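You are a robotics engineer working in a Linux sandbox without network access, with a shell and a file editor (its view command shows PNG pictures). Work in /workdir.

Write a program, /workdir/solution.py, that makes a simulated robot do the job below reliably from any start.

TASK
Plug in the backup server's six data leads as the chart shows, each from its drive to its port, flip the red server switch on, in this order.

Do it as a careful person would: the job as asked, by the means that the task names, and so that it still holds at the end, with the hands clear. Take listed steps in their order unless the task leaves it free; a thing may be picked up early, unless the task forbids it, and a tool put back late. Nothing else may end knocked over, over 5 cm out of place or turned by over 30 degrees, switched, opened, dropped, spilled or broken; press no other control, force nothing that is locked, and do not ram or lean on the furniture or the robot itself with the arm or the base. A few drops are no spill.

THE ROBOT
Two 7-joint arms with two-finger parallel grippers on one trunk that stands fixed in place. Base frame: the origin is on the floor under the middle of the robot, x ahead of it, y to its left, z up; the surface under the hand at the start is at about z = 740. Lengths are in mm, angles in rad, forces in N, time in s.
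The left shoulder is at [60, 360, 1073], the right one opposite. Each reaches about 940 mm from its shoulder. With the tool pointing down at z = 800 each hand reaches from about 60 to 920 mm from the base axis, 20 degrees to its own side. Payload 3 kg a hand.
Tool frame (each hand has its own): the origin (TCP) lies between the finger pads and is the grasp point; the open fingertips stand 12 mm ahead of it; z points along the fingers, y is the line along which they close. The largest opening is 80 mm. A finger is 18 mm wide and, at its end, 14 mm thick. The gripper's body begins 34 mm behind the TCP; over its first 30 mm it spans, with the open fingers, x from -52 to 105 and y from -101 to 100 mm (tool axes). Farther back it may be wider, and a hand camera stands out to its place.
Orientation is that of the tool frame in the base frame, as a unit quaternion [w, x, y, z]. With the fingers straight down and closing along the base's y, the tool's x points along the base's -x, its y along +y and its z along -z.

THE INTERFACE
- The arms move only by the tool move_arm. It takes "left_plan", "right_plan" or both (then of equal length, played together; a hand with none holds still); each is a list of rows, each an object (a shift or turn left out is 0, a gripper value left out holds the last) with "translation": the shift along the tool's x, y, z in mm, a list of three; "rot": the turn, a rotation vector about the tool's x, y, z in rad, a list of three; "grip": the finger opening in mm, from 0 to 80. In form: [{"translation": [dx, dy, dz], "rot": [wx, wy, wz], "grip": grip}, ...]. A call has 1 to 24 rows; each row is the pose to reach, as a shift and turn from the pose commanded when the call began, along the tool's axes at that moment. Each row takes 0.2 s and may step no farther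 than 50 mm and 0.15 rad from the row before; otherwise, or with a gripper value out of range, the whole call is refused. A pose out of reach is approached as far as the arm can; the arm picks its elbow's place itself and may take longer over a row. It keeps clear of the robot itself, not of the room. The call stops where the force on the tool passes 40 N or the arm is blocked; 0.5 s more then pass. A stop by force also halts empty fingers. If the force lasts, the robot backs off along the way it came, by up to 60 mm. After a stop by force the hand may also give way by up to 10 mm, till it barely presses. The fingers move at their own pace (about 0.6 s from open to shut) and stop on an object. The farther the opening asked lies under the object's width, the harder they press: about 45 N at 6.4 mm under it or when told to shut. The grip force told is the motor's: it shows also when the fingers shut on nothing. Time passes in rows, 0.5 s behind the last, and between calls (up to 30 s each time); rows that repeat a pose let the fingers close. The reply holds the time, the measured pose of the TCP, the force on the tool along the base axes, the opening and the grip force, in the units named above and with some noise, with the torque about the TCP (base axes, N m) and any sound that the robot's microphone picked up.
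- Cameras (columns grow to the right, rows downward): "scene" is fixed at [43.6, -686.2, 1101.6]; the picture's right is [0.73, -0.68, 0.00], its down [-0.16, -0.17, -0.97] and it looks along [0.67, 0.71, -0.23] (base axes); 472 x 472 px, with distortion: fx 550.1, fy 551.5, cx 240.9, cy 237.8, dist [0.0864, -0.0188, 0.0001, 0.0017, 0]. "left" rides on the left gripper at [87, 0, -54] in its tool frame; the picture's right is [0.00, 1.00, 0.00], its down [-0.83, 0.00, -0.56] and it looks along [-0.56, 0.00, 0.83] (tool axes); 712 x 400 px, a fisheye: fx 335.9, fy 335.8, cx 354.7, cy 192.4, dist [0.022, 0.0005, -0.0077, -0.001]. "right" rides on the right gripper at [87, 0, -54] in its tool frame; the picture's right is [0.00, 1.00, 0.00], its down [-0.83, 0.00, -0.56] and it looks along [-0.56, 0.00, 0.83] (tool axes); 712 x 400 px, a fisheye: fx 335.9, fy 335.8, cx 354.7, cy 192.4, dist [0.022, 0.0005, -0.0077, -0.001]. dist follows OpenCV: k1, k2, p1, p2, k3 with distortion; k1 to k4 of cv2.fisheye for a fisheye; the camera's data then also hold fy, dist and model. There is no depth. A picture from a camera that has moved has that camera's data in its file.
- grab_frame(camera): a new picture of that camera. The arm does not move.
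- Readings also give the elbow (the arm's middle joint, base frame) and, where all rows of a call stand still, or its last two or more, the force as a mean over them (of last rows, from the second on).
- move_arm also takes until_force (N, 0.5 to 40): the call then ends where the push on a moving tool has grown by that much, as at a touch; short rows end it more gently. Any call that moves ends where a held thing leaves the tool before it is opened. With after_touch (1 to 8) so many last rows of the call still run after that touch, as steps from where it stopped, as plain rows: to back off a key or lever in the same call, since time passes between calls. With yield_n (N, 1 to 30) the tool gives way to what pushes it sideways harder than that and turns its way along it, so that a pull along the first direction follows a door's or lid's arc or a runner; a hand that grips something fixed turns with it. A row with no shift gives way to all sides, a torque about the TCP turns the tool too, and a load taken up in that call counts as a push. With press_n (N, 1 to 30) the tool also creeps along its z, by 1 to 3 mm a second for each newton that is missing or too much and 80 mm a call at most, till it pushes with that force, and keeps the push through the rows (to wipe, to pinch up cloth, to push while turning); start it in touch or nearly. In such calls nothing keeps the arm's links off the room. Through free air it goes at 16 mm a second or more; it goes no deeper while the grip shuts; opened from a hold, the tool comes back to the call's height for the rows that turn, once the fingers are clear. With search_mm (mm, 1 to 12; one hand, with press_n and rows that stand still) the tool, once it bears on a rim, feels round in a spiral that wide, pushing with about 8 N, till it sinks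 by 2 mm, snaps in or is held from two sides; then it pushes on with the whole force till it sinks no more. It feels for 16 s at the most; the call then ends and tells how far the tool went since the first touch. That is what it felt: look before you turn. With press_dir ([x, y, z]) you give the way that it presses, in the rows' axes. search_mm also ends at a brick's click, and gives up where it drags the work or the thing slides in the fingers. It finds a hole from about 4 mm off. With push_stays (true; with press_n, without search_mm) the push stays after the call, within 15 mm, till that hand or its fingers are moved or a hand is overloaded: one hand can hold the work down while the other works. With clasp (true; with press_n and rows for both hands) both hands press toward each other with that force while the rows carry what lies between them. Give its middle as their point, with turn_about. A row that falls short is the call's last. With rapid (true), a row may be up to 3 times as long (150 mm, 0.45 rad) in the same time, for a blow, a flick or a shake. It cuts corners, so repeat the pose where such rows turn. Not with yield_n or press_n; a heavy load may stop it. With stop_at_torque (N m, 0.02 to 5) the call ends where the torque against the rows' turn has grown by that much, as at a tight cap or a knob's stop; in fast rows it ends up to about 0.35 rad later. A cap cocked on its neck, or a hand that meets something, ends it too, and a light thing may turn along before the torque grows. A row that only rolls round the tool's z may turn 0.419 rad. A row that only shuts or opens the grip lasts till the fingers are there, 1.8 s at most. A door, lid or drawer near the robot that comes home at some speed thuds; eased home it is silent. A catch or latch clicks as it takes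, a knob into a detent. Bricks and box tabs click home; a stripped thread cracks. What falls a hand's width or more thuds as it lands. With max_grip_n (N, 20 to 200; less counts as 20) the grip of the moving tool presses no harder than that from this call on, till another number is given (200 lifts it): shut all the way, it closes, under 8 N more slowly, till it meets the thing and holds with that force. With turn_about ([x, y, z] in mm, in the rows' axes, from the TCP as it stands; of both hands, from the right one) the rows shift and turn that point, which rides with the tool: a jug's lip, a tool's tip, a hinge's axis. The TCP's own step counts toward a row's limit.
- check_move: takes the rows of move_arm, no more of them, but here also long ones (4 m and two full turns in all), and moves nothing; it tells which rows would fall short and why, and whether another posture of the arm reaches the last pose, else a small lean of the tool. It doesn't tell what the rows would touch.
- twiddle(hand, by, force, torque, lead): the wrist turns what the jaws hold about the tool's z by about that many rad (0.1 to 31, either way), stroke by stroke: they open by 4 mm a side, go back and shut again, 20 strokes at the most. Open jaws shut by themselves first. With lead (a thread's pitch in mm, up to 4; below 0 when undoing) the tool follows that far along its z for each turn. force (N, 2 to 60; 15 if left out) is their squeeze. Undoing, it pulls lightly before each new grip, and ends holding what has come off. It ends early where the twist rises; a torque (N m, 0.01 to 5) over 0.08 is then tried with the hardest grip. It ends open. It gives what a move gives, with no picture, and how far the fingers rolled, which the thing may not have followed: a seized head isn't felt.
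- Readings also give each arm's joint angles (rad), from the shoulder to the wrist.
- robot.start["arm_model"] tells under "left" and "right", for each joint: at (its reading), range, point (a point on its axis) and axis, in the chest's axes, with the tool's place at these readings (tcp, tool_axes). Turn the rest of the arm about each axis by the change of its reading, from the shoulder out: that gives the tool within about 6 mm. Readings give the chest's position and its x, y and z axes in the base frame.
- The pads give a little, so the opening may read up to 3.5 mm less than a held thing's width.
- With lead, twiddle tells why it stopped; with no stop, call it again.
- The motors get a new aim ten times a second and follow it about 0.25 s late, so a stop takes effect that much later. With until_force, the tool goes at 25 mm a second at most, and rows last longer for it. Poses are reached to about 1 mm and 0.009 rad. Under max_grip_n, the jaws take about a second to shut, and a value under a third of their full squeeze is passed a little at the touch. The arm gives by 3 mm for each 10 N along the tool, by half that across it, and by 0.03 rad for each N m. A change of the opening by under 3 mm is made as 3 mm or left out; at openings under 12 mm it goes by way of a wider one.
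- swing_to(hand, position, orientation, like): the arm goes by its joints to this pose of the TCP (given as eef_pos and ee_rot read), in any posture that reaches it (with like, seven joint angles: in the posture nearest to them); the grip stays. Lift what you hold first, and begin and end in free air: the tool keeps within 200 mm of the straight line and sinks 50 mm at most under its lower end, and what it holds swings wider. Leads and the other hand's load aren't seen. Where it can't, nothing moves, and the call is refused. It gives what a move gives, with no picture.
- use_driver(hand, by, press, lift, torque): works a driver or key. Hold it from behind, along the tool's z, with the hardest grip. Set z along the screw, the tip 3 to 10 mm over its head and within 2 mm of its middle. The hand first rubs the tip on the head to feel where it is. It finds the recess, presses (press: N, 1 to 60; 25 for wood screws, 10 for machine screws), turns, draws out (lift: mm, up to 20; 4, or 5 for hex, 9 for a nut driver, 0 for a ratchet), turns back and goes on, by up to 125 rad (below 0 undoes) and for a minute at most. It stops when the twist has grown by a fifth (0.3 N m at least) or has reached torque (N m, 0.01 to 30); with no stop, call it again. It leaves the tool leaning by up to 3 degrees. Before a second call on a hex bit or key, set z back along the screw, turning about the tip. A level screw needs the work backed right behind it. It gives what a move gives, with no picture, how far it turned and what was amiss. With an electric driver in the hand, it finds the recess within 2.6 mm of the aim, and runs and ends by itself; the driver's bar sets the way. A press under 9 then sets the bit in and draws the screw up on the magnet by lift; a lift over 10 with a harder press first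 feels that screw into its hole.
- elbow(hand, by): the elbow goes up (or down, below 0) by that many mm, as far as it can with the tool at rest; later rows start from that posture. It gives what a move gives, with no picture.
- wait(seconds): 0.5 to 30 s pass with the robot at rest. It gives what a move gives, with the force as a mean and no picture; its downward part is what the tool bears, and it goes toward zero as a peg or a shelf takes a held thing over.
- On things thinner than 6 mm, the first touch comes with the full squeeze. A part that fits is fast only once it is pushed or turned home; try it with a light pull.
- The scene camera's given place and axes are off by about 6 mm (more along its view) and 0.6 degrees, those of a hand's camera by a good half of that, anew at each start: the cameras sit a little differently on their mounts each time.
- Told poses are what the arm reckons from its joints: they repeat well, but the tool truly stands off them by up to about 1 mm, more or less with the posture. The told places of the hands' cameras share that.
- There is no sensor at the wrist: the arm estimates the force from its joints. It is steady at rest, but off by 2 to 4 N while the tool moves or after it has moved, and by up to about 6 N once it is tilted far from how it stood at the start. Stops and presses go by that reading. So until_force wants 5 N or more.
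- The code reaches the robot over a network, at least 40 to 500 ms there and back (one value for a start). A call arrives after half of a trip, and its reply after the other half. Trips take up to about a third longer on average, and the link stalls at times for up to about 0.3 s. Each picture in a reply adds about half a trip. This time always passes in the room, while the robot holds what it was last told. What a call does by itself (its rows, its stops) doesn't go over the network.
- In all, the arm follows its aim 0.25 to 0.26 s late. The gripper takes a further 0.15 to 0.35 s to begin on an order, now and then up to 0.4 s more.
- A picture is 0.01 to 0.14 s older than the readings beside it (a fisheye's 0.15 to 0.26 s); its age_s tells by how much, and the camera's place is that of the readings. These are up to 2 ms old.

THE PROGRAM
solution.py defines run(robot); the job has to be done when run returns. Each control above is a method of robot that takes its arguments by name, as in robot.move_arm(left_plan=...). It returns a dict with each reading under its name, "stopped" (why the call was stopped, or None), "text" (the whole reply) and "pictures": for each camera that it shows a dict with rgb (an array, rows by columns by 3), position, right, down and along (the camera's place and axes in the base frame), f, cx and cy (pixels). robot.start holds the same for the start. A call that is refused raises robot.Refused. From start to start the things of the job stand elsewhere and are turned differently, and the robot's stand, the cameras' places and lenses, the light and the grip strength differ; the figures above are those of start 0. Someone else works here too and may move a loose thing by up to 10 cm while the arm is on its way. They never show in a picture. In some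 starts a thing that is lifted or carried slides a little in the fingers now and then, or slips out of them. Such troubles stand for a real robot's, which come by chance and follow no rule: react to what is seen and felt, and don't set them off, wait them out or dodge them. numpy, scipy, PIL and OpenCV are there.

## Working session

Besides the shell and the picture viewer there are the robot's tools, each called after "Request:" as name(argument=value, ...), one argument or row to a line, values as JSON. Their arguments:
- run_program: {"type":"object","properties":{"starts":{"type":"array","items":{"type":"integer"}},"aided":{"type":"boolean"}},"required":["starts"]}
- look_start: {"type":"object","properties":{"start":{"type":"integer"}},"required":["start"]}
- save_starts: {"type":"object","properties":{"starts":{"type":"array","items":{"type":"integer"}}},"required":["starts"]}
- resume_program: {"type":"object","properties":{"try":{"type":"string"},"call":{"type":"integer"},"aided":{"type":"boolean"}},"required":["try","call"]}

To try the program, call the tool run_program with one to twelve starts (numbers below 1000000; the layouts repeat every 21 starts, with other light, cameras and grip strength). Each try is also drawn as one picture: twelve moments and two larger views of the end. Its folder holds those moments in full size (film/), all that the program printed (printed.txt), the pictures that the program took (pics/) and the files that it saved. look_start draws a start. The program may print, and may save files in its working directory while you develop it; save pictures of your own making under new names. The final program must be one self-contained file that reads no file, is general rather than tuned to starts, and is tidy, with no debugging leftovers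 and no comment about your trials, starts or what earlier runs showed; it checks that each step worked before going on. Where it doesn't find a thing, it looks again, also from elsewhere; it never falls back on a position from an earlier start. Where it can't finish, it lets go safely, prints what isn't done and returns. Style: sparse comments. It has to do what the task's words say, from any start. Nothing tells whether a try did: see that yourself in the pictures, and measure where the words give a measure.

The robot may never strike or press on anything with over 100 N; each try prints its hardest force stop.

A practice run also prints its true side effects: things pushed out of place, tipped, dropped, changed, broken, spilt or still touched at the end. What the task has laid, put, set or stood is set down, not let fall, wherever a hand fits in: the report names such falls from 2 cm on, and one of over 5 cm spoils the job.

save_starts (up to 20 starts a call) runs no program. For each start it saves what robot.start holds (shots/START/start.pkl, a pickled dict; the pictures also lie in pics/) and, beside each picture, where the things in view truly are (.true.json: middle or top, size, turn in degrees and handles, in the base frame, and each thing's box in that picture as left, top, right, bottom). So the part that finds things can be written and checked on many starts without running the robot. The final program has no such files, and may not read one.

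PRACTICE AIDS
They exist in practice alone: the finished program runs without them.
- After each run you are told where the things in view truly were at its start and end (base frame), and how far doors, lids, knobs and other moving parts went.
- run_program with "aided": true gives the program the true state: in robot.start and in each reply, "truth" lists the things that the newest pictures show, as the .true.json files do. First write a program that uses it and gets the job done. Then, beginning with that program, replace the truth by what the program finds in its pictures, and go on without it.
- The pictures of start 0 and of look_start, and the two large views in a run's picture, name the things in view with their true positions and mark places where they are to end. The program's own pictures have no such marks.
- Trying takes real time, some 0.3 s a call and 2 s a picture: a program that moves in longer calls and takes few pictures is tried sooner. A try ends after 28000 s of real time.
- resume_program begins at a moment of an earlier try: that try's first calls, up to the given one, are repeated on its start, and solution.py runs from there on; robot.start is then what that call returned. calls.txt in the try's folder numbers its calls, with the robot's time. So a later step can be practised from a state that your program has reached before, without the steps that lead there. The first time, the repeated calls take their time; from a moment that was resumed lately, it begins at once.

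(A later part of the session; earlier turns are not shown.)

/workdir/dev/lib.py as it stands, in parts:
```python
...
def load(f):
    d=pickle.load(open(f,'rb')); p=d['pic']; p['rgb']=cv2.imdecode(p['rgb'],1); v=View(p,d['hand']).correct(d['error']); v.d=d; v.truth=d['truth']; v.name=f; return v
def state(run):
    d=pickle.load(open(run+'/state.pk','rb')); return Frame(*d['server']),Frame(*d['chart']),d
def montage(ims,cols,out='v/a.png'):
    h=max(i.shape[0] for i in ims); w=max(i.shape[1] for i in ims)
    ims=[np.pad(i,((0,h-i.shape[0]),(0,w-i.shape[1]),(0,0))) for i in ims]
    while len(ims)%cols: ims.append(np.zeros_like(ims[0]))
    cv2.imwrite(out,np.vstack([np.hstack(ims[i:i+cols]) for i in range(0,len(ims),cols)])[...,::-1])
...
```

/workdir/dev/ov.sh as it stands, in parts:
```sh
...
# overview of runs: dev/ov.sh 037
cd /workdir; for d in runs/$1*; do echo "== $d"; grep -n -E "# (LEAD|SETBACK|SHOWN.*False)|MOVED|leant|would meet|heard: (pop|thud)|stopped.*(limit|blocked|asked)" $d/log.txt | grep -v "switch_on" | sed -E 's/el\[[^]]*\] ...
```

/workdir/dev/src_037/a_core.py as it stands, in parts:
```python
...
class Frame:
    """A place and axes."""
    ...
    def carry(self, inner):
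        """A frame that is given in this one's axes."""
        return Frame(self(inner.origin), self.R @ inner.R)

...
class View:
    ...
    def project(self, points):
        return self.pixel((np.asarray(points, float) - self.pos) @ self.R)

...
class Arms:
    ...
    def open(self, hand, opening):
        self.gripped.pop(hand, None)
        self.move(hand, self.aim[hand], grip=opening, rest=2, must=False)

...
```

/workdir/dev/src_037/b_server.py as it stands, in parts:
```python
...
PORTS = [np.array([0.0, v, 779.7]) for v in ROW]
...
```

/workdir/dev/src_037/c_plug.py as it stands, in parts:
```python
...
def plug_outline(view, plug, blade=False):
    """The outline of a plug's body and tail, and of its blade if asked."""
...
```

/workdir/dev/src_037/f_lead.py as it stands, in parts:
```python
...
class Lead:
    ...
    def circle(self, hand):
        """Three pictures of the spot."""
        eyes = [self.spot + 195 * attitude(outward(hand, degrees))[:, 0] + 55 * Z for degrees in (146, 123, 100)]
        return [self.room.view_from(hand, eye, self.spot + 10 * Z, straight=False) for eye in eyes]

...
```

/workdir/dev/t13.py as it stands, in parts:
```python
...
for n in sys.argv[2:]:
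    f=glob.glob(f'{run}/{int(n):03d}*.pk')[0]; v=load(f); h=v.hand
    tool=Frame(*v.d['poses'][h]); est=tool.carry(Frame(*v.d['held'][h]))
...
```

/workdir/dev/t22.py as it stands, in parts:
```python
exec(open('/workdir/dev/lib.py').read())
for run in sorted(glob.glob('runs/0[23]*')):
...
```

View /workdir/v/a.png

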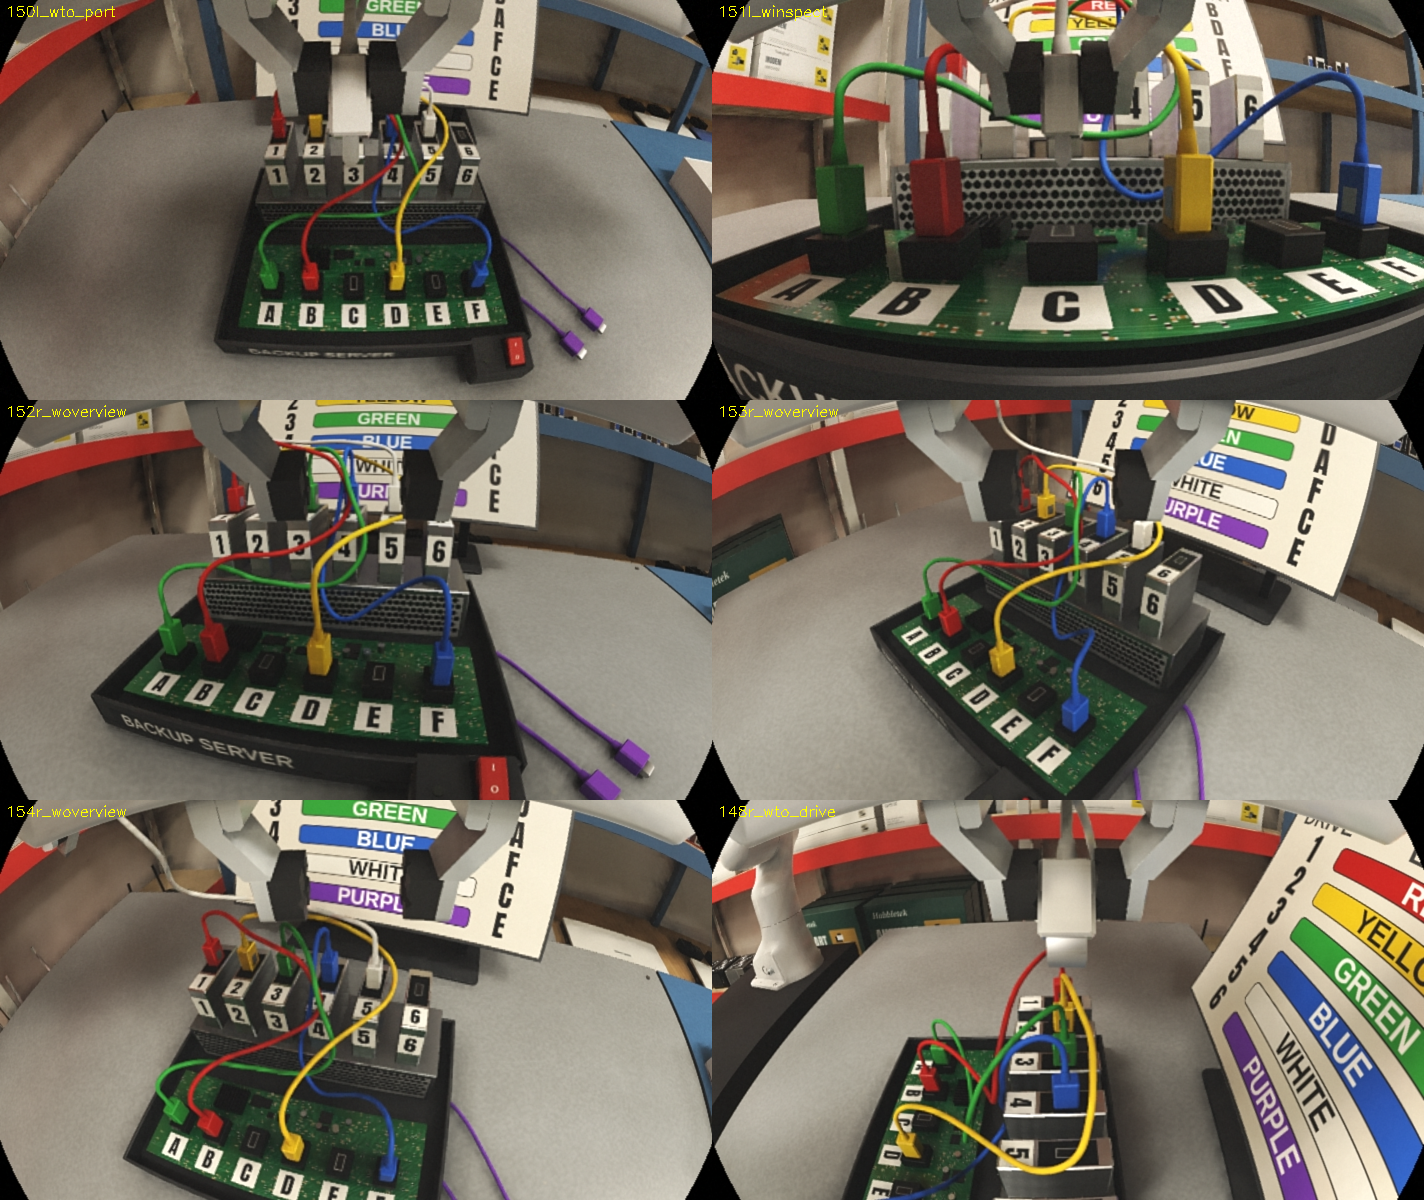

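```bash
cd /workdir && cat > dev/t23.py <<'E'
exec(open('/workdir/dev/lib.py').read())
run=sys.argv[1]; server,chart,d=state(run); ims=[]
for n in sys.argv[2:]:
    v=load(glob.glob(f'{run}/{int(n):03d}*.pk')[0]); h=v.d['hand']; tool=Frame(*v.d['poses'][h])
    im=cv2.resize(v.rgb[70:400,200:510],None,fx=1.5,fy=1.5,interpolation=cv2.INTER_CUBIC)
    def put(P,col):
        for p in v.project(P): cv2.circle(im,tuple((((p-[200,70])+.5)*1.5-.5).round().astype(int).tolist()),1,col,-1)
    nxt=sorted(glob.glob(f'{run}/{int(n)+1:03d}*.pk'))[0]; f=pickle.load(open(nxt,'rb'))['held'][h]
    put(plug_outline(v,tool.carry(Frame(*f)),True)[0],(255,0,255))
    put(server(PORTS),(0,255,255))
    im=np.ascontiguousarray(im[::-1,::-1]); cv2.putText(im,n,(5,16),0,0.5,(255,255,0),1); ims.append(im)
montage(ims,3)
E
python3 dev/t23.py runs/037_start7 124 125 126 128 130 158; c() { sed -E 's/el\[[^]]*\] q\[[^]]*\]//; s/stops so far[^|]*//; s/; the commanded pose.*//; s/\(the readings[^)]*\)//' | cut -c1-200; }; sed -n 640,1024p runs/037_start9/log.txt | grep -E "HELD|PRESS|PORT|SETBACK|FOLLOW" | c | awk '{printf "%s%s", (/HELD|SETBACK|FOLLOW/?"\n":""), $0}' | sed 's/   # / /g; s/PRESS left//g; s/PRESS right//g; s/False depth//g'
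```

```text
 FOLLOW 166 n 280 d [-0.7 -0.4 -0.3] [-0.6 -0.2 -0.3] yaw -0.11 
 HELD 167 right off [-0.1 -1.   0.1] lean 50 w 16.2 True d[-1.7 -1.9 -1.3] yaw0 tilt0/1  {} True depth 9.8
 FOLLOW 168 n 322 d [0.4 0.  0.2] [0.4 0.1 0.2] yaw -0.04 
 HELD 169 left off [2.7 0.  0.9] lean 47 w 12.0 True d[ 9.4 -1.7 -0.3] yaw-0 tilt0/3 PORT [-0.5  0.7]  {}  -0.2  {'sway': 1.5}  -0.1
 HELD 170 left off [3.3 0.2 0.4] lean 47 w 12.0 True d[ 9.3 -1.3 -0.9] yaw-0 tilt0/4 PORT [-0.4  0.7]  {}  -0.7  {'sway': 1.5}  -0.7
 HELD 171 left off [4.5 0.  0.6] lean 47 w 12.0 True d[ 7.6 -1.8 -1. ] yaw-0 tilt0/4 PORT [-0.5  0.7]  {}  0.1  {'sway': 1.5}  0.2
 HELD 172 left off [5.  0.1 0.2] lean 47 w 12.0 True d[ 6.9 -0.9 -0.8] yaw0 tilt0/4 PORT [-0.4  0.7]  {}  -0.5  {'sway': 1.5}  -0.4
 HELD 173 left off [5.4 0.  0. ] lean 47 w 12.0 True d[ 7.1 -1.2 -0.3] yaw-0 tilt1/5 PORT [-0.4  0.6]  {}  0.0  {'sway': 1.5}  0.1
 HELD 174 left off [ 6.7 -0.1  0.5] lean 47 w 12.0 True d[ 6.  -0.9 -1.2] yaw-0 tilt0/5 PORT [-0.5  0.7]  {}  0.0  {'sway': 1.5}  0.0
 HELD 175 left off [ 8.2 -0.1  0.4] lean 47 w 12.0 True d[ 5.  -1.  -1.4] yaw0 tilt0/5 PORT [-0.6  0.5]  {}  0.8  {'sway': 1.5}  0.9
 HELD 176 left off [ 8.4  0.1 -0.1] lean 47 w 12.0 True d[ 4.5 -0.5 -0.5] yaw0 tilt0/5 PORT [-0.5  0.6]  {}  -0.4  {'sway': 1.5}  -0.3
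 HELD 177 left off [ 8.8  0.1 -0.1] lean 47 w 12.0 False d[ 4.2 -0.8 -1.4] yaw-0 tilt0/5
 SETBACK insert the white plug did not go in
 FOLLOW 180 n 753 d [-0.  -0.4  0. ] [ 0.1 -0.2  0. ] yaw -0.11 
 HELD 186 right off [ 0.  -2.2  0.4] lean 50 w 16.2 True d[ 0.6 -2.  -3. ] yaw-1 tilt33/33
 HELD 195 left off [-1.2 -0.1  0.7] lean 48 w 11.2 True d[-1.1  0.1  0.1] yaw0 tilt28/29
 FOLLOW 197 n 286 d [-0.7 -0.4  0.2] [-0.7 -0.2  0.2] yaw -0.12 
 HELD 198 right off [-0.1 -1.1  0.3] lean 50 w 16.2 True d[-1.7 -2.9 -1.2] yaw-1 tilt0/1  {} True depth 9.5
 FOLLOW 199 n 304 d [ 0.4 -0.  -0.5] [ 0.4  0.  -0.5] yaw -0.03 
 HELD 200 left off [-0.7 -0.1  1.1] lean 47 w 11.2 True d[-0.2  0.7 -1.4] yaw-0 tilt0/2 PORT [-0.4  0.7]  {}  0.9  {'sway': 1.5}  1.0
 HELD 201 left off [-0.3 -0.2  1.1] lean 47 w 11.2 True d[-0.1  0.  -0.9] yaw-0 tilt0/1 PORT [-0.5  0.7]  {}  0.4  {'sway': 1.5}  0.4
 HELD 202 left off [-0.4 -0.2  0.9] lean 47 w 11.2 True d[-0.5  0.2 -0.7] yaw0 tilt0/0 PORT [-0.5  0.7]  {}  0.3  {'sway': 1.5}  0.3
 HELD 203 left off [-0.3 -0.2  0.9] lean 47 w 11.2 True d[-0.6  0.5 -1.2] yaw-1 tilt0/0 PORT [-0.5  0.6]  {}  0.1  {'sway': 1.5}  0.1
 HELD 204 left off [ 0.2 -0.2  1. ] lean 47 w 11.2 True d[-1.1  0.4 -0.9] yaw-0 tilt0/0 PORT [-0.5  0.6]  {}  0.3  {'sway': 1.5}  0.3
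 HELD 205 left off [ 0.2 -0.2  0.9] lean 47 w 11.2 True d[-0.2  0.6 -0.9] yaw-0 tilt1/1 PORT [-0.5  0.6]  {}  0.3  {'sway': 1.5}  0.3
 HELD 206 left off [ 0.3 -0.2  0.9] lean 47 w 11.2 True d[-0.3  0.2 -0.8] yaw-0 tilt0/0 PORT [-0.6  0.6]  {}  0.5  {'sway': 1.5}  0.5
 HELD 207 left off [ 0.2 -0.1  0.7] lean 47 w 11.2 True d[-0.9  0.7 -1. ] yaw-0 tilt0/0 PORT [-0.3  0.6]  {}  0.1  {'sway': 1.5}  0.1
 HELD 208 left off [ 0.3 -0.2  0.8] lean 47 w 11.2 True d[-0.7  0.7 -1.5] yaw-0 tilt0/1 PORT [-0.4  0.6]  {}  0.4  {'sway': 1.5}  0.4
 SETBACK insert the white plug did not go in
 FOLLOW 211 n 755 d [ 0.  -0.5  0.1] [ 0.1 -0.4  0.1] yaw -0.06 
 HELD 220 right off [-0.2 -0.8  0.9] lean 49 w 16.2 True d[-0.7 -1.5 -2.8] yaw1 tilt36/34
 HELD 229 left off [-1.4  0.   0.4] lean 46 w 11.5 True d[-1.4 -0.6 -0.2] yaw1 tilt33/33
 FOLLOW 231 n 278 d [-0.6 -0.3 -0.3] [-0.5  0.  -0.3] yaw -0.11 
 HELD 232 right off [-0.1 -0.8  0.9] lean 49 w 16.2 True d[-1.7 -2.7 -1.3] yaw-0 tilt0/2  {} True depth 9.7
 FOLLOW 233 n 314 d [ 0.1 -1.1 -0.5] [-0.  -1.6 -0.5] yaw 0.23 
 HELD 234 left off [-1.2 -0.1  0.7] lean 46 w 11.4 True d[ 1.1  0.6 -1.6] yaw1 tilt0/1 PORT [-0.4  0.8]  {} True depth 9.2Traceback (most recent call last):
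  File "/workdir/dev/t23.py", line 8, in <module>
    nxt=sorted(glob.glob(f'{run}/{int(n)+1:03d}*.pk'))[0]; f=pickle.load(open(nxt,'rb'))['held'][h]
                                                             ~~~~~~~~~~~~~~~~~~~~~~~~~~~~~~~~~~~^^^
KeyError: 'right'
```

View /workdir/v/a.png

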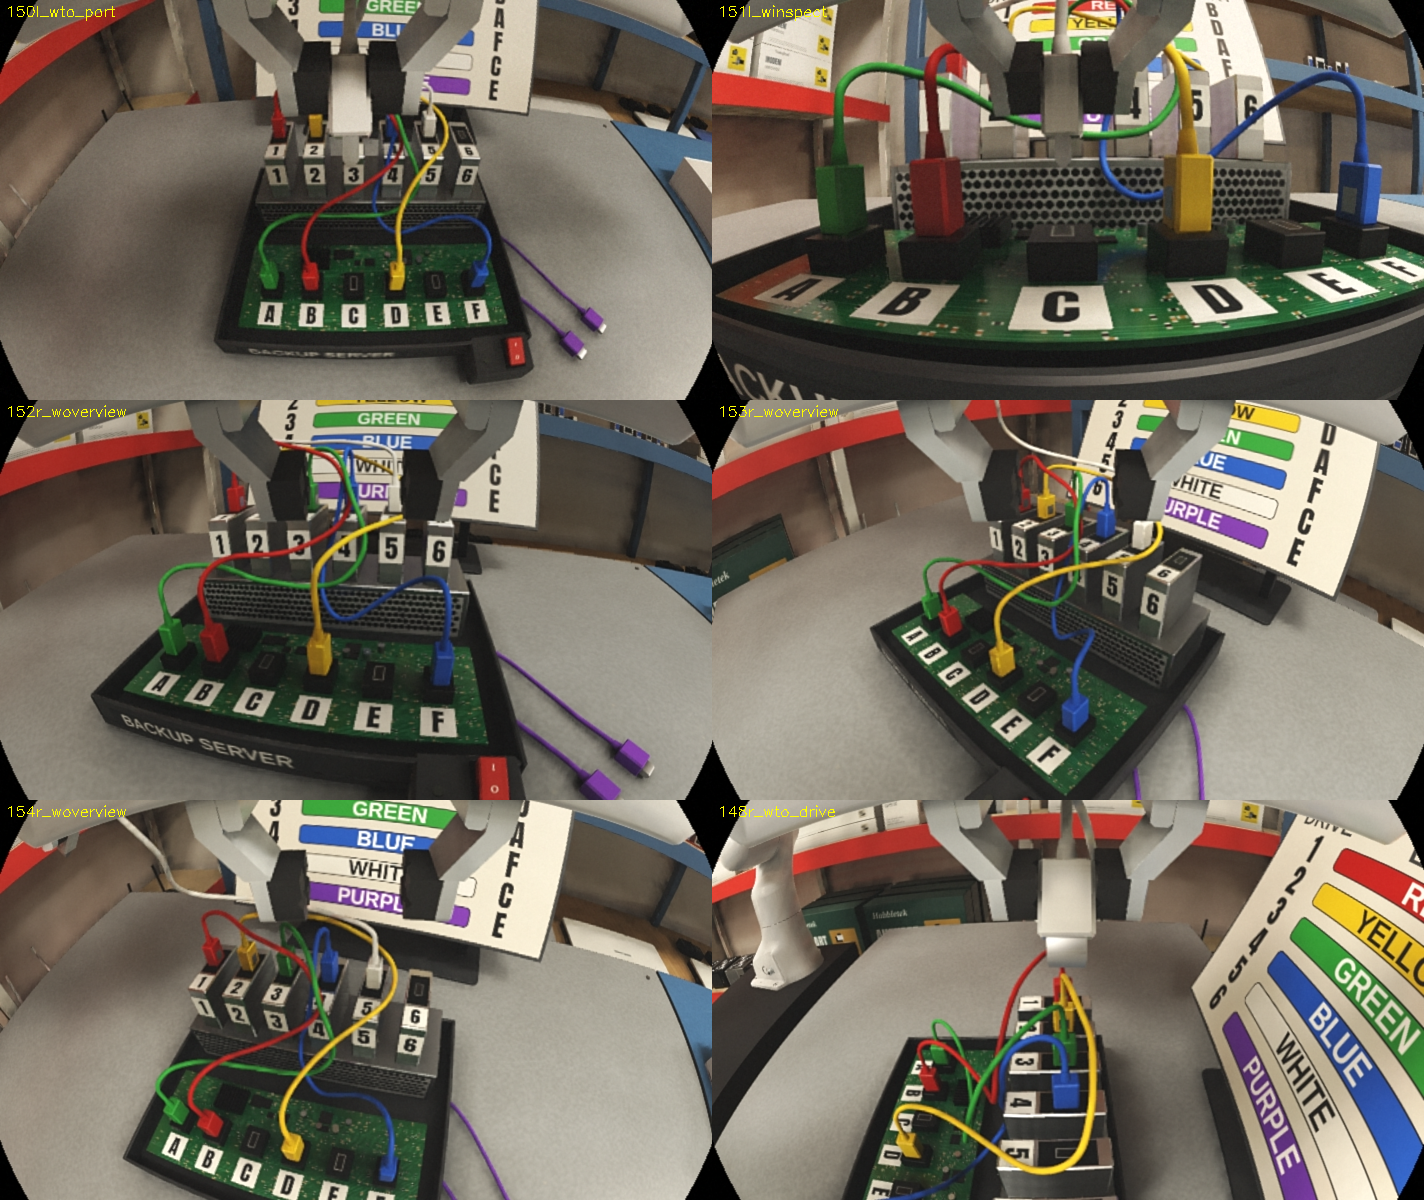

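```bash
cd /workdir && grep -l search_mm dev/*.py dev/src_*/*.py 2>/dev/null; grep -l -i "search\b.*sank\|spiral\|first touch" runs/*/log.txt runs/*/printed.txt 2>/dev/null | head; grep -h -i "first touch" runs/*/log.txt runs/*/printed.txt 2>/dev/null | sed -E 's/el\[[^]]*\] q\[[^]]*\]//' | cut -c1-330 | head -40; python3 - <<'E'
import pickle
d=pickle.load(open('runs/037_start7/124r_rinspect.pk','rb'))
for t in d['truth']: print(t)
E
sed -n 1,30p src/c_plug.py; cat dev/prs.py
```

```text
dev/ex6.py
dev/ex7.py
dev/src_024/f_lead.py
runs/024_start0/log.txt
runs/024_start17/log.txt
runs/024_start8/log.txt
runs/014_start17/printed.txt
 234.6 gpress move l p[774  57 876] hd-89 ln51 w16.2 F[3 0 1]  the left tool went since the first touch: [-1.7, -2.5, -8.4] | heard: snap | stopped in row 7 (left hand): it sank and bears again, or is held from two sides; the commanded pose is now the measured one
 263.5 gpress move r p[633 121 799] hd2 ln46 w11.9 F[-2  1  1]  the right tool went since the first touch: [2.3, -9.8, -9.5] | stopped in row 7 (right hand): it sank and bears again, or is held from two sides; the commanded pose is now the measured one
 626.3 rpress move r p[633  94 799] hd-1 ln51 w11.9 F[-2  0  2]  the right tool went since the first touch: [0.7, 0.4, -8.9] | heard: snap | stopped in row 7 (right hand): it sank and bears again, or is held from two sides; the commanded pose is now the measured one
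 764.9 bpress move l p[636 -67 798] hd-0 ln48 w11.9 F[1 0 1]  the left tool went since the first touch: [3.6, 0.8, -9.1] | heard: snap | stopped in row 7 (left hand): it sank and bears again, or is held from two sides; the commanded pose is now the measured one
 955.2 wpress move r p[774 -27 875] hd89 ln51 w17.2 F[ 1 -2  0]  the right tool went since the first touch: [-1.6, 1.7, -9.4] | heard: snap | stopped in row 7 (right hand): it sank and bears again, or is held from two sides; the commanded pose is now the measured one
1087.1 ppress move r p[773 -72 878] hd89 ln51 w16.2 F[ 0 -5  1]  the right tool went since the first touch: [-2.2, 2.2, -7.3] | stopped in row 7 (right hand): it sank and bears again, or is held from two sides; the commanded pose is now the measured one
1115.9 ppress move l p[633 -26 798] hd-1 ln50 w11.9 F[2 0 1]  the left tool went since the first touch: [2.7, 0.7, -8.9] | heard: snap | stopped in row 7 (left hand): it sank and bears again, or is held from two sides; the commanded pose is now the measured one
 202.3 gpress move r p[607  41 798] hd6 ln48 w12.1 F[0 2 0]  the right tool went since the first touch: [1.8, 0.3, -9.2] | heard: snap | stopped in row 7 (right hand): it sank and bears again, or is held from two sides; the commanded pose is now the measured one
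 790.5 wpress move l p[623 -37 800] hd6 ln51 w12.1 F[-1 -3 -1]  the left tool went since the first touch: [2.8, 1.1, -8.7] | heard: snap | stopped in row 7 (left hand): it sank and bears again, or is held from two sides; the commanded pose is now the measured one
 913.9 ppress move r p[ 769 -146  877] hd96 ln50 w16.9 F[ 0  2 -4]  the right tool went since the first touch: [-1.1, 1.7, -8.0] | heard: snap | stopped in row 7 (right hand): it sank and bears again, or is held from two sides; the commanded pose is now the measured one
 187.0 gpress move l p[623  95 876] hd-87 ln51 w16.2 F[ 0 -2  3]  the left tool went since the first touch: [-1.6, -0.6, -8.9] | heard: snap | stopped in row 7 (left hand): it sank and bears again, or is held from two sides; the commanded pose is now the measured one
 843.9 bpress move l p[487 -35 798] hd3 ln48 w12.0 F[ 1 -1  0]  the left tool went since the first touch: [3.7, 1.9, -9.0] | heard: snap | stopped in row 7 (left hand): it sank and bears again, or is held from two sides; the commanded pose is now the measured one
 978.8 wpress move r p[628  -2 878] hd94 ln53 w17.1 F[2 0 1]  the right tool went since the first touch: [0.3, -8.6, -8.7] | stopped in row 7 (right hand): it sank and bears again, or is held from two sides; the commanded pose is now the measured one
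1005.9 wpress move r p[631   0 878] hd94 ln52 w17.1 F[ 0 -2  1]  the right tool went since the first touch: [2.5, -7.8, -8.6] | stopped in row 7 (right hand): it sank and bears again, or is held from two sides; the commanded pose is now the measured one
1032.9 wpress move r p[632   0 877] hd94 ln53 w17.1 F[0 2 0]  the right tool went since the first touch: [2.9, -8.5, -8.6] | stopped in row 7 (right hand): it sank and bears again, or is held from two sides; the commanded pose is now the measured one
1068.6 wpress move r p[626  14 877] hd93 ln52 w17.1 F[2 0 0]  the right tool went since the first touch: [-2.8, 5.2, -8.5] | heard: snap | stopped in row 7 (right hand): it sank and bears again, or is held from two sides; the commanded pose is now the measured one
1098.0 wpress move l p[478  85 800] hd3 ln47 w11.2 F[ 0 -1  0]  the left tool went since the first touch: [1.7, 2.2, -6.4] | stopped in row 7 (left hand): it sank and bears again, or is held from two sides; the commanded pose is now the measured one
1288.0 ppress move l p[483   6 809] hd2 ln47 w11.2 F[-2  0 11]  the left tool went since the first touch: [2.7, 2.5, -0.7]
1317.4 ppress move l p[486   5 802] hd3 ln50 w11.2 F[ 2 -3  9]  the left tool went since the first touch: [5.4, 1.7, -7.0]
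   pressed 4.1 [-0.6  0.1 -9. ] [-1.4, 1.7, 2.3] [-0.06, -0.18, 0.18] 16.2 ['the left tool went since the first touch: [-0.8, 0.7, -8.6]', 'heard: snap', 'stopped in row 5 (left hand): it sank and bears again, or is held from two sides; the commanded pose is now the measured one']
   pressed 6.9 [-0.6 -0.8 -8.5] [-2.0, 1.4, 1.0] [-0.23, -0.19, 0.23] 16.2 ['the left tool went since the first touch: [-2.6, -0.8, -8.7]', 'heard: snap', 'stopped in row 5 (left hand): it sank and bears again, or is held from two sides; the commanded pose is now the measured one']
   pressed 6.6 [-0.7 -0.7 -8.7] [-3.3, 0.5, -0.2] [-0.16, -0.24, 0.34] 16.2 ['the left tool went since the first touch: [-0.5, -2.1, -8.7]', 'heard: snap', 'stopped in row 5 (left hand): it sank and bears again, or is held from two sides; the commanded pose is now the measured one']
   pressed 6.5 [-0.7 -0.9 -8.7] [-1.5, 0.1, 1.6] [-0.2, -0.19, 0.33] 16.2 ['the left tool went since the first touch: [1.6, 3.7, -8.9]', 'heard: snap', 'stopped in row 5 (left hand): it sank and bears again, or is held from two sides; the commanded pose is now the measured one']
   pressed 10.1 [-0.3 -0.9 -2.5] [0.7, -1.1, 0.5] [-0.09, -0.05, 0.1] 16.2 ['the left tool went since the first touch: [-0.3, -1.0, -1.9]', 'stopped in row 5 (left hand): it sank and bears again, or is held from two sides; the commanded pose is now the measured one']
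   pressed 5.5 [-1.2 -0.9 -7.1] [-2.4, 1.4, 0.5] [-0.15, -0.25, 0.27] 16.2 ['the left tool went since the first touch: [-1.5, 0.8, -7.0]', 'stopped in row 5 (left hand): it sank and bears again, or is held from two sides; the commanded pose is now the measured one']
   pressed 5.2 [-0.4 -1.4 -3.9] [-1.0, -0.8, 1.3] [0.05, -0.2, 0.4] 16.2 ['the left tool went since the first touch: [-1.1, 0.5, -2.7]', 'stopped in row 5 (left hand): it sank and bears again, or is held from two sides; the commanded pose is now the measured one']
{'name': 'red data lead', 'centre': [708.0, -21.0, 893.0], 'corners': [[755.0, 53.0, 890.0], [620.0, 8.0, 841.0], [720.0, -80.0, 884.0], [738.0, -71.0, 915.0]], 'top_z': 931.0}
{'name': 'red plug', 'centre': [755.0, 53.0, 870.0], 'size': [17.0, 12.0, 41.0], 'yaw': -177.0, 'tilt': 3, 'foot_top_z': [849.0, 891.0]}
{'name': 'red plug', 'centre': [618.0, 8.0, 821.0], 'size': [17.0, 12.0, 41.0], 'yaw': 2.0, 'tilt': 5, 'foot_top_z': [800.0, 842.0]}
{'name': 'yellow data lead', 'centre': [726.0, -70.0, 878.0], 'corners': [[757.0, 14.0, 890.0], [624.0, -72.0, 812.0], [750.0, -122.0, 866.0], [777.0, -99.0, 895.0]], 'top_z': 918.0}
{'name': 'yellow plug', 'centre': [757.0, 14.0, 870.0], 'size': [17.0, 12.0, 41.0], 'yaw': -178.0, 'tilt': 1, 'foot_top_z': [849.0, 890.0]}
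{'name': 'yellow plug', 'centre': [623.0, -72.0, 792.0], 'size': [17.0, 12.0, 41.0], 'yaw': 3.0, 'tilt': 3, 'foot_top_z': [771.0, 813.0]}
{'name': 'green data lead', 'centre': [691.0, -26.0, 846.0], 'corners': [[618.0, 48.0, 826.0], [617.0, 48.0, 812.0], [700.0, -82.0, 831.0], [759.0, -26.0, 890.0]], 'top_z': 914.0}
{'name': 'green plug', 'centre': [759.0, -26.0, 870.0], 'size': [17.0, 12.0, 41.0], 'yaw': -178.0, 'tilt': 1, 'foot_top_z': [849.0, 890.0]}
{'name': 'green plug', 'centre': [617.0, 48.0, 792.0], 'size': [17.0, 12.0, 41.0], 'yaw': 1.0, 'tilt': 0, 'foot_top_z': [771.0, 812.0]}
{'name': 'blue data lead', 'centre': [696.0, -90.0, 841.0], 'corners': [[709.0, -54.0, 805.0], [626.0, -152.0, 826.0], [626.0, -152.0, 812.0], [761.0, -66.0, 890.0]], 'top_z': 916.0}
{'name': 'blue plug', 'centre': [761.0, -66.0, 870.0], 'size': [17.0, 12.0, 41.0], 'yaw': 2.0, 'tilt': 0, 'foot_top_z': [849.0, 890.0]}
{'name': 'blue plug', 'centre': [626.0, -152.0, 792.0], 'size': [17.0, 12.0, 41.0], 'yaw': 3.0, 'tilt': 1, 'foot_top_z': [771.0, 812.0]}
{'name': 'white data lead', 'centre': [745.0, 239.0, 743.0], 'corners': [[673.0, 292.0, 746.0], [656.0, 247.0, 746.0], [806.0, 203.0, 742.0], [816.0, 236.0, 742.0]], 'top_z': 746.0}
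{'name': 'white plug', 'centre': [654.0, 300.0, 746.0], 'size': [17.0, 12.0, 41.0], 'yaw': -111.0, 'tilt': 90, 'foot_top_z': [740.0, 752.0]}
{'name': 'white plug', 'centre': [637.0, 255.0, 746.0], 'size': [17.0, 12.0, 41.0], 'yaw': -111.0, 'tilt': 90, 'foot_top_z': [740.0, 752.0]}
{'name': 'purple data lead', 'centre': [561.0, -228.0, 743.0], 'corners': [[475.0, -196.0, 746.0], [476.0, -244.0, 746.0], [630.0, -251.0, 742.0], [637.0, -223.0, 742.0]], 'top_z': 746.0}
# A plug's own axes: from the middle of its body along its width, its thickness, and toward its tip.
SIGNS = np.array([[a, b, c] for a in (-1, 1) for b in (-1, 1) for c in (-1, 1)])
BODY = np.vstack([SIGNS * half for half in ([8.4, 4.7, 10.7], [7.2, 5.95, 10.7], [7.2, 4.7, 11.9])])
BLADE = np.vstack([SIGNS * [6, 2.25, 3.5] + 15.5 * Z, SIGNS[1::2] * [5.1, 1.3, 20.9]])
TAIL = ((-14, 3.3), (-17, 2.8), (-22, 2.0), (-26, 2.0))
TIP, SEAT = 21.0, 8.0


def silhouette(view, corners):
    """Points along a convex part's outline in a picture, with the outward normals there."""
    uv = view.project(corners).astype(np.float32)
    ring = cv2.convexHull(uv, returnPoints=False)[:, 0]
    points, normals = [], []
    for a, b in zip(ring, np.roll(ring, -1)):
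        count = int(np.linalg.norm(corners[b] - corners[a]) / 2)
        points += [corners[a] + (k + 0.5) / count * (corners[b] - corners[a]) for k in range(count)]
        normals += [(uv[b] - uv[a])[::-1] * [1, -1]] * count
    return np.array(points), unit(normals)


def plug_outline(view, plug, blade=False):
    """The outline of a plug's body and tail, and of its blade if asked."""
    across = unit(np.cross(plug.R[:, 2], plug.origin - view.pos))
    sideways = unit(view.project(plug.origin + across) - view.project(plug.origin))
    tail = np.array([plug(along * Z) + sign * radius * across for along, radius in TAIL for sign in (1, -1)])
    root = np.array([plug(along * Z) + sign * 4.5 * across for along in (-12, -30) for sign in (1, -1)])
    parts = [(*silhouette(view, plug(BODY)), (root, plug(BLADE))), (tail, np.array([sideways, -sideways] * len(TAIL)), (plug(BODY),))]
    if blade:
        parts.append((*silhouette(view, plug(BLADE)), (plug(BODY),)))
    shown = [~np.any([within(view.project(other), view.project(points) + 1.5 * normals) for other in others], 0)
import sys,re,collections
C=collections.Counter()
for run in sys.argv[1:]:
    seq=[]; d=''; kind=''; F=''
    for l in open(run+'/log.txt'):
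        m=re.search(r'# HELD \d+ (\w+) off \[(.*?)\].* w (\S+) (\w+) (d\[.*?\])?',l)
        if m: d=re.sub(r'\s+',' ',m[5] or 'd?')
        m=re.search(r'(\w)press move (\w) p\[(.*?)\].* F\[(.*?)\]',l)
        if m: col=m[1]; z=int(m[3].split()[2]); F=','.join(m[4].split()); kind=col+m[2]+('D' if z>850 else 'P')+('w' if abs(int(re.search(r'hd(\S+)',l)[1]))>45 else 'f')
        m=re.search(r'# PRESS \w+ \{(.*?)\} (\w+) depth (\S+)',l)
        if m:
            t='s' if 'sway' in m[1] else 'r' if 'rock' in m[1] else 'p'
            seq.append((f'| {d} ' if t=='p' else '')+f"{t}{m[3]}{'!' if m[2]=='True' else '('+F+')'}")
        if seq and ('leave' in l or 'SETBACK' in l):
            C[kind[2:],len(seq)==1]+=1
            if len(seq)>1: print(run[-7:],kind,' '.join(seq)[:330],'FAIL' if 'SETBACK' in l else '')
            seq=[]
print(sorted(C.items()))
```

```bash
cd /workdir && wc -l src/*.py && cat src/a_core.py
```

```text
  321 src/a_core.py
  215 src/b_server.py
  199 src/c_plug.py
   55 src/d_room.py
  131 src/e_room.py
  530 src/f_lead.py
   34 src/z_main.py
 1485 total
"""Plug the backup server's data leads in as its chart shows, then switch it on."""
from contextlib import contextmanager

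import cv2
import numpy as np
from scipy.ndimage import map_coordinates
from scipy.optimize import linear_sum_assignment
from scipy.spatial.transform import Rotation

cv2.setNumThreads(1)

X, Y, Z = np.eye(3)
DEG = np.pi / 180
HANDS = ("left", "right")
OUT = {"left": 1, "right": -1}
OTHER = {"left": "right", "right": "left"}
TABLE = 740.0
HUES = {"red": 0, "yellow": 48, "green": 128, "blue": 218, "purple": 276}


class Setback(Exception):
    """A step did not work, and the state has to be looked at anew."""


def unit(v):
    v = np.asarray(v, float)
    return v / (np.linalg.norm(v, axis=-1, keepdims=True) + 1e-12)


def turn(v):
    return Rotation.from_rotvec(v).as_matrix()


def rotvec(R):
    return Rotation.from_matrix(R).as_rotvec()


def wrap(angle, period=2 * np.pi):
    return (angle + period / 2) % period - period / 2


def attitude(heading, lean=0.0):
    """Fingers down, leaning toward the camera's side, which at heading 0 faces the robot."""
    return turn(Z * heading) @ turn(-Y * lean) @ np.diag([-1.0, 1.0, -1.0])


def outward(hand, degrees=90):
    """The heading that turns a hand's camera so far toward its own side."""
    return -OUT[hand] * degrees * DEG


def heading_of(R):
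    return np.arctan2(-R[0, 1], R[1, 1])


def spread_of(hand, R):
    """How far a hand's camera is turned toward its own side, in degrees, along the wrist's range."""
    return wrap(-OUT[hand] * heading_of(R) / DEG - 80, 360) + 80


def bearing(hand, wrist):
    """How far an arm is turned inward at its shoulder."""
    return np.arctan2(360 - OUT[hand] * wrist[1], wrist[0] - 60)


def blend(hand, a, b, s):
    """A pose part of the way from a to b that keeps within the wrist's range."""
    ha, hb = (outward(hand, spread_of(hand, R)) for R in (a[1], b[1]))
    Ra, Rb = turn(-Z * ha) @ a[1], turn(-Z * hb) @ b[1]
    R = turn(Z * (ha + s * (hb - ha))) @ Ra @ turn(s * rotvec(Ra.T @ Rb))
    return a[0] + s * (b[0] - a[0]), R


def sample(image, uv):
    """Values at pixel places of any shape; zero outside the picture."""
    at = [uv[..., 1], uv[..., 0]]
    if image.ndim == 2:
        return map_coordinates(image, at, order=1)
    return np.stack([map_coordinates(image[..., k], at, order=1) for k in range(image.shape[2])], -1)


def hue_map(rgb, colour):
    """How much each pixel looks like a coloured lead, from 0 to 1."""
    hsv = cv2.cvtColor(rgb.astype(np.float32) / 255, cv2.COLOR_RGB2HSV)
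    near = np.clip((30 - abs(wrap(hsv[..., 0] - HUES[colour], 360))) / 10, 0, 1)
    return near * np.clip((hsv[..., 1] - 0.25) / 0.3, 0, 1) * np.clip((hsv[..., 2] - 0.05) / 0.05, 0, 1)


class Frame:
    """A place and axes."""

    def __init__(self, origin, R):
        self.origin, self.R = np.asarray(origin, float), R

    def __call__(self, *points):
        return np.asarray(points if len(points) > 1 else points[0], float) @ self.R.T + self.origin

    def local(self, points):
        return (points - self.origin) @ self.R

    def carry(self, inner):
        """A frame that is given in this one's axes."""
        return Frame(self(inner.origin), self.R @ inner.R)

    def inner(self, outer):
        return Frame(self.local(outer.origin), self.R.T @ outer.R)

    def nudged(self, shift, spin):
        return Frame(self.origin + shift, turn(spin) @ self.R)

    @property
    def yaw(self):
        return heading_of(self.R)


class View:
    """A picture with its camera."""

    def __init__(self, picture, hand=None):
        self.rgb = np.asarray(picture["rgb"])
        self.hand = hand
        u, _, vt = np.linalg.svd(np.array([picture[k] for k in ("right", "down", "along")], float).T)
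        self.told = np.array(picture["position"], float), u @ vt
        self.pos, self.R = self.told
        self.f = np.array([picture["f"], picture.get("fy", picture["f"])])
        self.c = np.array([picture["cx"], picture["cy"]])
        self.k = np.array(picture.get("dist", np.zeros(5)), float)
        self.fisheye = picture.get("model") == "fisheye"

    def correct(self, error):
        pos, R = self.told
        self.pos, self.R = pos + R @ error[:3], R @ turn(error[3:])
        return self

    def pixel(self, q):
        k = self.k
        if self.fisheye:
            r = np.hypot(q[..., 0], q[..., 1]) + 1e-9
            t = np.minimum(np.arctan2(r, q[..., 2]), 1.4)
            s = t * t
            gain = t * (1 + s * (k[0] + s * (k[1] + s * (k[2] + s * k[3])))) / r
            return q[..., :2] * gain[..., None] * self.f + self.c
        m = q[..., :2] / np.maximum(q[..., 2:], 1.0)
        s = np.minimum((m * m).sum(-1, keepdims=True), 1.0)
        return m * (1 + s * (k[0] + s * k[1])) * self.f + self.c

    def project(self, points):
        return self.pixel((np.asarray(points, float) - self.pos) @ self.R)

    def rays(self, uv):
        """The directions in which a fisheye's pixels look."""
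        m, k = (uv - self.c) / self.f, self.k
        t = d = np.linalg.norm(m, axis=-1, keepdims=True) + 1e-9
        for _ in range(4):
            s = t * t
            t = d / (1 + s * (k[0] + s * (k[1] + s * (k[2] + s * k[3]))))
        return np.concatenate([m * np.sin(t) / d, np.cos(t)], -1) @ self.R.T

    def slope(self, points):
        """Pixels moved per mm along the base axes, for each point: n x 3 x 2."""
        return (self.project(points[:, None] + 0.1 * np.eye(3)) - self.project(points)[:, None]) / 0.1

    def inside(self, uv, margin=4):
        h, w = self.rgb.shape[:2]
        return (uv > margin).all(-1) & (uv < [w - 1 - margin, h - 1 - margin]).all(-1)

    def flat(self, corner, across, down, size, image=None):
        """The picture as it would lie on a plane."""
        cols, rows = np.meshgrid(np.arange(size[0]), np.arange(size[1]))
        uv = self.project(corner + cols[..., None] * across + rows[..., None] * down).astype(np.float32)
        return cv2.remap(self.rgb if image is None else image, uv[..., 0], uv[..., 1], cv2.INTER_LINEAR)


class Arms:
    """Moves, readings and pictures of both hands."""

    def __init__(self, robot):
        self.robot = robot
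        self.read = robot.start
        self.aim = {h: self.pose(h) for h in HANDS}
        self.error = {h: np.zeros(6) for h in HANDS}
        self.gripped = {}
        self.sounds = []
        self.mount = {}
        for h in HANDS:
            view = View(robot.start["pictures"][h])
            p, R = self.pose(h)
            self.mount[h] = R.T @ (view.pos - p), R.T @ view.R

    def pose(self, hand):
        w, x, y, z = self.read[hand + "_ee_rot"]
        return np.array(self.read[hand + "_eef_pos"], float), Rotation.from_quat([x, y, z, w]).as_matrix()

    def width(self, hand):
        return self.read[hand + "_grip_width"]

    def call(self, name, **arguments):
        try:
            self.read = getattr(self.robot, name)(**arguments)
        except self.robot.Refused as why:
            raise Setback(f"{name} was refused: {why}")
        self.sounds += [line for line in self.read["text"].split("\n") if line.startswith("heard")]
        return not self.read["stopped"] and "short by" not in self.read["text"]

    def settle(self, *hands):
        """Take the measured poses as the commanded ones, as the robot does after a stop."""
        for h in hands:
            self.aim[h] = self.pose(h)

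    def heard(self, sound, since):
        return any(sound in line for line in self.sounds[since:])

    def check_hold(self):
        slipped = [h for h, width in self.gripped.items() if self.width(h) < min(width - 3, 8) or self.width(h) < 1]
        self.gripped = {h: self.width(h) for h in self.gripped if self.width(h) >= 1}
        if slipped:
            raise Setback(f"the plug slipped out of the {slipped[0]} hand")

    def force(self, hand):
        return np.array(self.read[hand + "_wrist_force"], float)

    def reaches(self, hand, *poses):
        way = [blend(hand, self.aim[hand], poses[0], s) for s in (1 / 3, 2 / 3)] + list(poses)
        return "short" not in self.robot.check_move(**{hand + "_plan": self.rows(hand, way)})["text"]

    def rows(self, hand, poses):
        p0, R0 = self.aim[hand]
        return [{"translation": (R0.T @ (p - p0)).tolist(), "rot": rotvec(R0.T @ R).tolist()} for p, R in poses]

    def travel(self, paths, step=45.0, grip=None, rest=0, must=True, **options):
        """Take the hands through their lists of poses together; tells whether they arrived."""
        poses = {h: [] for h in paths}
        last = {h: self.aim[h] for h in paths}
        for goals in zip(*paths.values()):
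            legs = [(h, last[h], goal) for h, goal in zip(paths, goals)]
            length = max(np.linalg.norm(b[0] - a[0]) for _, a, b in legs)
            angle = max(np.linalg.norm(rotvec(blend(*leg, s)[1].T @ blend(*leg, s + 0.01)[1]))
                        for leg in legs for s in (0, 0.5, 0.99)) * 100
            n = int(max(length / step, angle / 0.14)) + 1
            for h, a, b in legs:
                poses[h] += [blend(h, a, b, (i + 1) / n) for i in range(n)]
                last[h] = b
        total = len(poses[h]) + rest
        size = -(-total // -(-total // 20))
        for first in range(0, total, size):
            part = {h: (poses[h] + [last[h]] * rest)[first:first + size] for h in paths}
            plans = {h + "_plan": self.rows(h, part[h]) for h in paths}
            if grip is not None:
                for plan in plans.values():
                    plan[0]["grip"] = float(grip)
            arrived = self.call("move_arm", **plans, **options)
            self.aim.update({h: part[h][-1] for h in paths})
            if not arrived:
                self.settle(*(HANDS if self.read["stopped"] else paths))
            self.check_hold()
            if not arrived:
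                if must:
                    raise Setback(f"a move ended early: {self.read['stopped'] or 'out of reach'}")
                return False
            for h in paths:
                if OUT[h] * self.read[h + "_elbow"][1] > max(440, OUT[h] * self.aim[h][0][1] + 100):
                    self.call("elbow", hand=h, by=200)
        return True

    def move(self, hand, *poses, **options):
        return self.travel({hand: list(poses)}, **options)

    def swing(self, hand, pose, **options):
        """Go through free air by the joints, to a posture with the elbow upright."""
        p, R = pose
        inward, side = bearing(hand, p - 240 * R[:, 2]), -OUT[hand] * R[1, 2]
        like = [inward, 0, 0, 2.3, side, 1.1, inward - spread_of(hand, R) * DEG - side / 2]
        x, y, z, w = Rotation.from_matrix(R).as_quat()
        try:
            arrived = self.call("swing_to", hand=hand, position=p.tolist(), orientation=[w, x, y, z], like=like)
        except Setback:
            return self.move(hand, pose, must=False, **options)
        self.aim[hand] = pose if arrived else self.pose(hand)
        self.check_hold()
        if self.read["stopped"]:
            raise Setback(f"a swing ended early: {self.read['stopped']}")
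        if options or not arrived:
            self.move(hand, pose, must=False, **options)

    def shift(self, hand, by, **options):
        p, R = self.aim[hand]
        return self.move(hand, (p + by, R), **options)

    def open(self, hand, opening):
        self.gripped.pop(hand, None)
        self.move(hand, self.aim[hand], grip=opening, rest=2, must=False)

    def shut(self, hand):
        self.move(hand, self.aim[hand], grip=0, rest=2, must=False)
        if self.width(hand) >= 1:
            self.gripped[hand] = self.width(hand)
        return self.width(hand)

    def wait(self, seconds):
        self.call("wait", seconds=seconds)
        self.check_hold()

    def look(self, hand):
        picture = self.robot.grab_frame(camera=hand)["pictures"][hand]
        return View(picture, hand).correct(self.error[hand])

    def tool_of(self, view):
        """The frame of the hand that took a picture."""
        offset, axes = self.mount[view.hand]
        R = view.told[1] @ axes.T
        return Frame(view.told[0] - R @ offset, R)

    def facing(self, hand, eye, target):
        """The hand's pose that puts its camera at the eye, looking at the target."""
        along = unit(target - eye)
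        right = unit(np.cross(Z, along))
        offset, axes = self.mount[hand]
        R = np.array([right, np.cross(along, right), along]).T @ axes.T
        return eye - R @ offset, R
```

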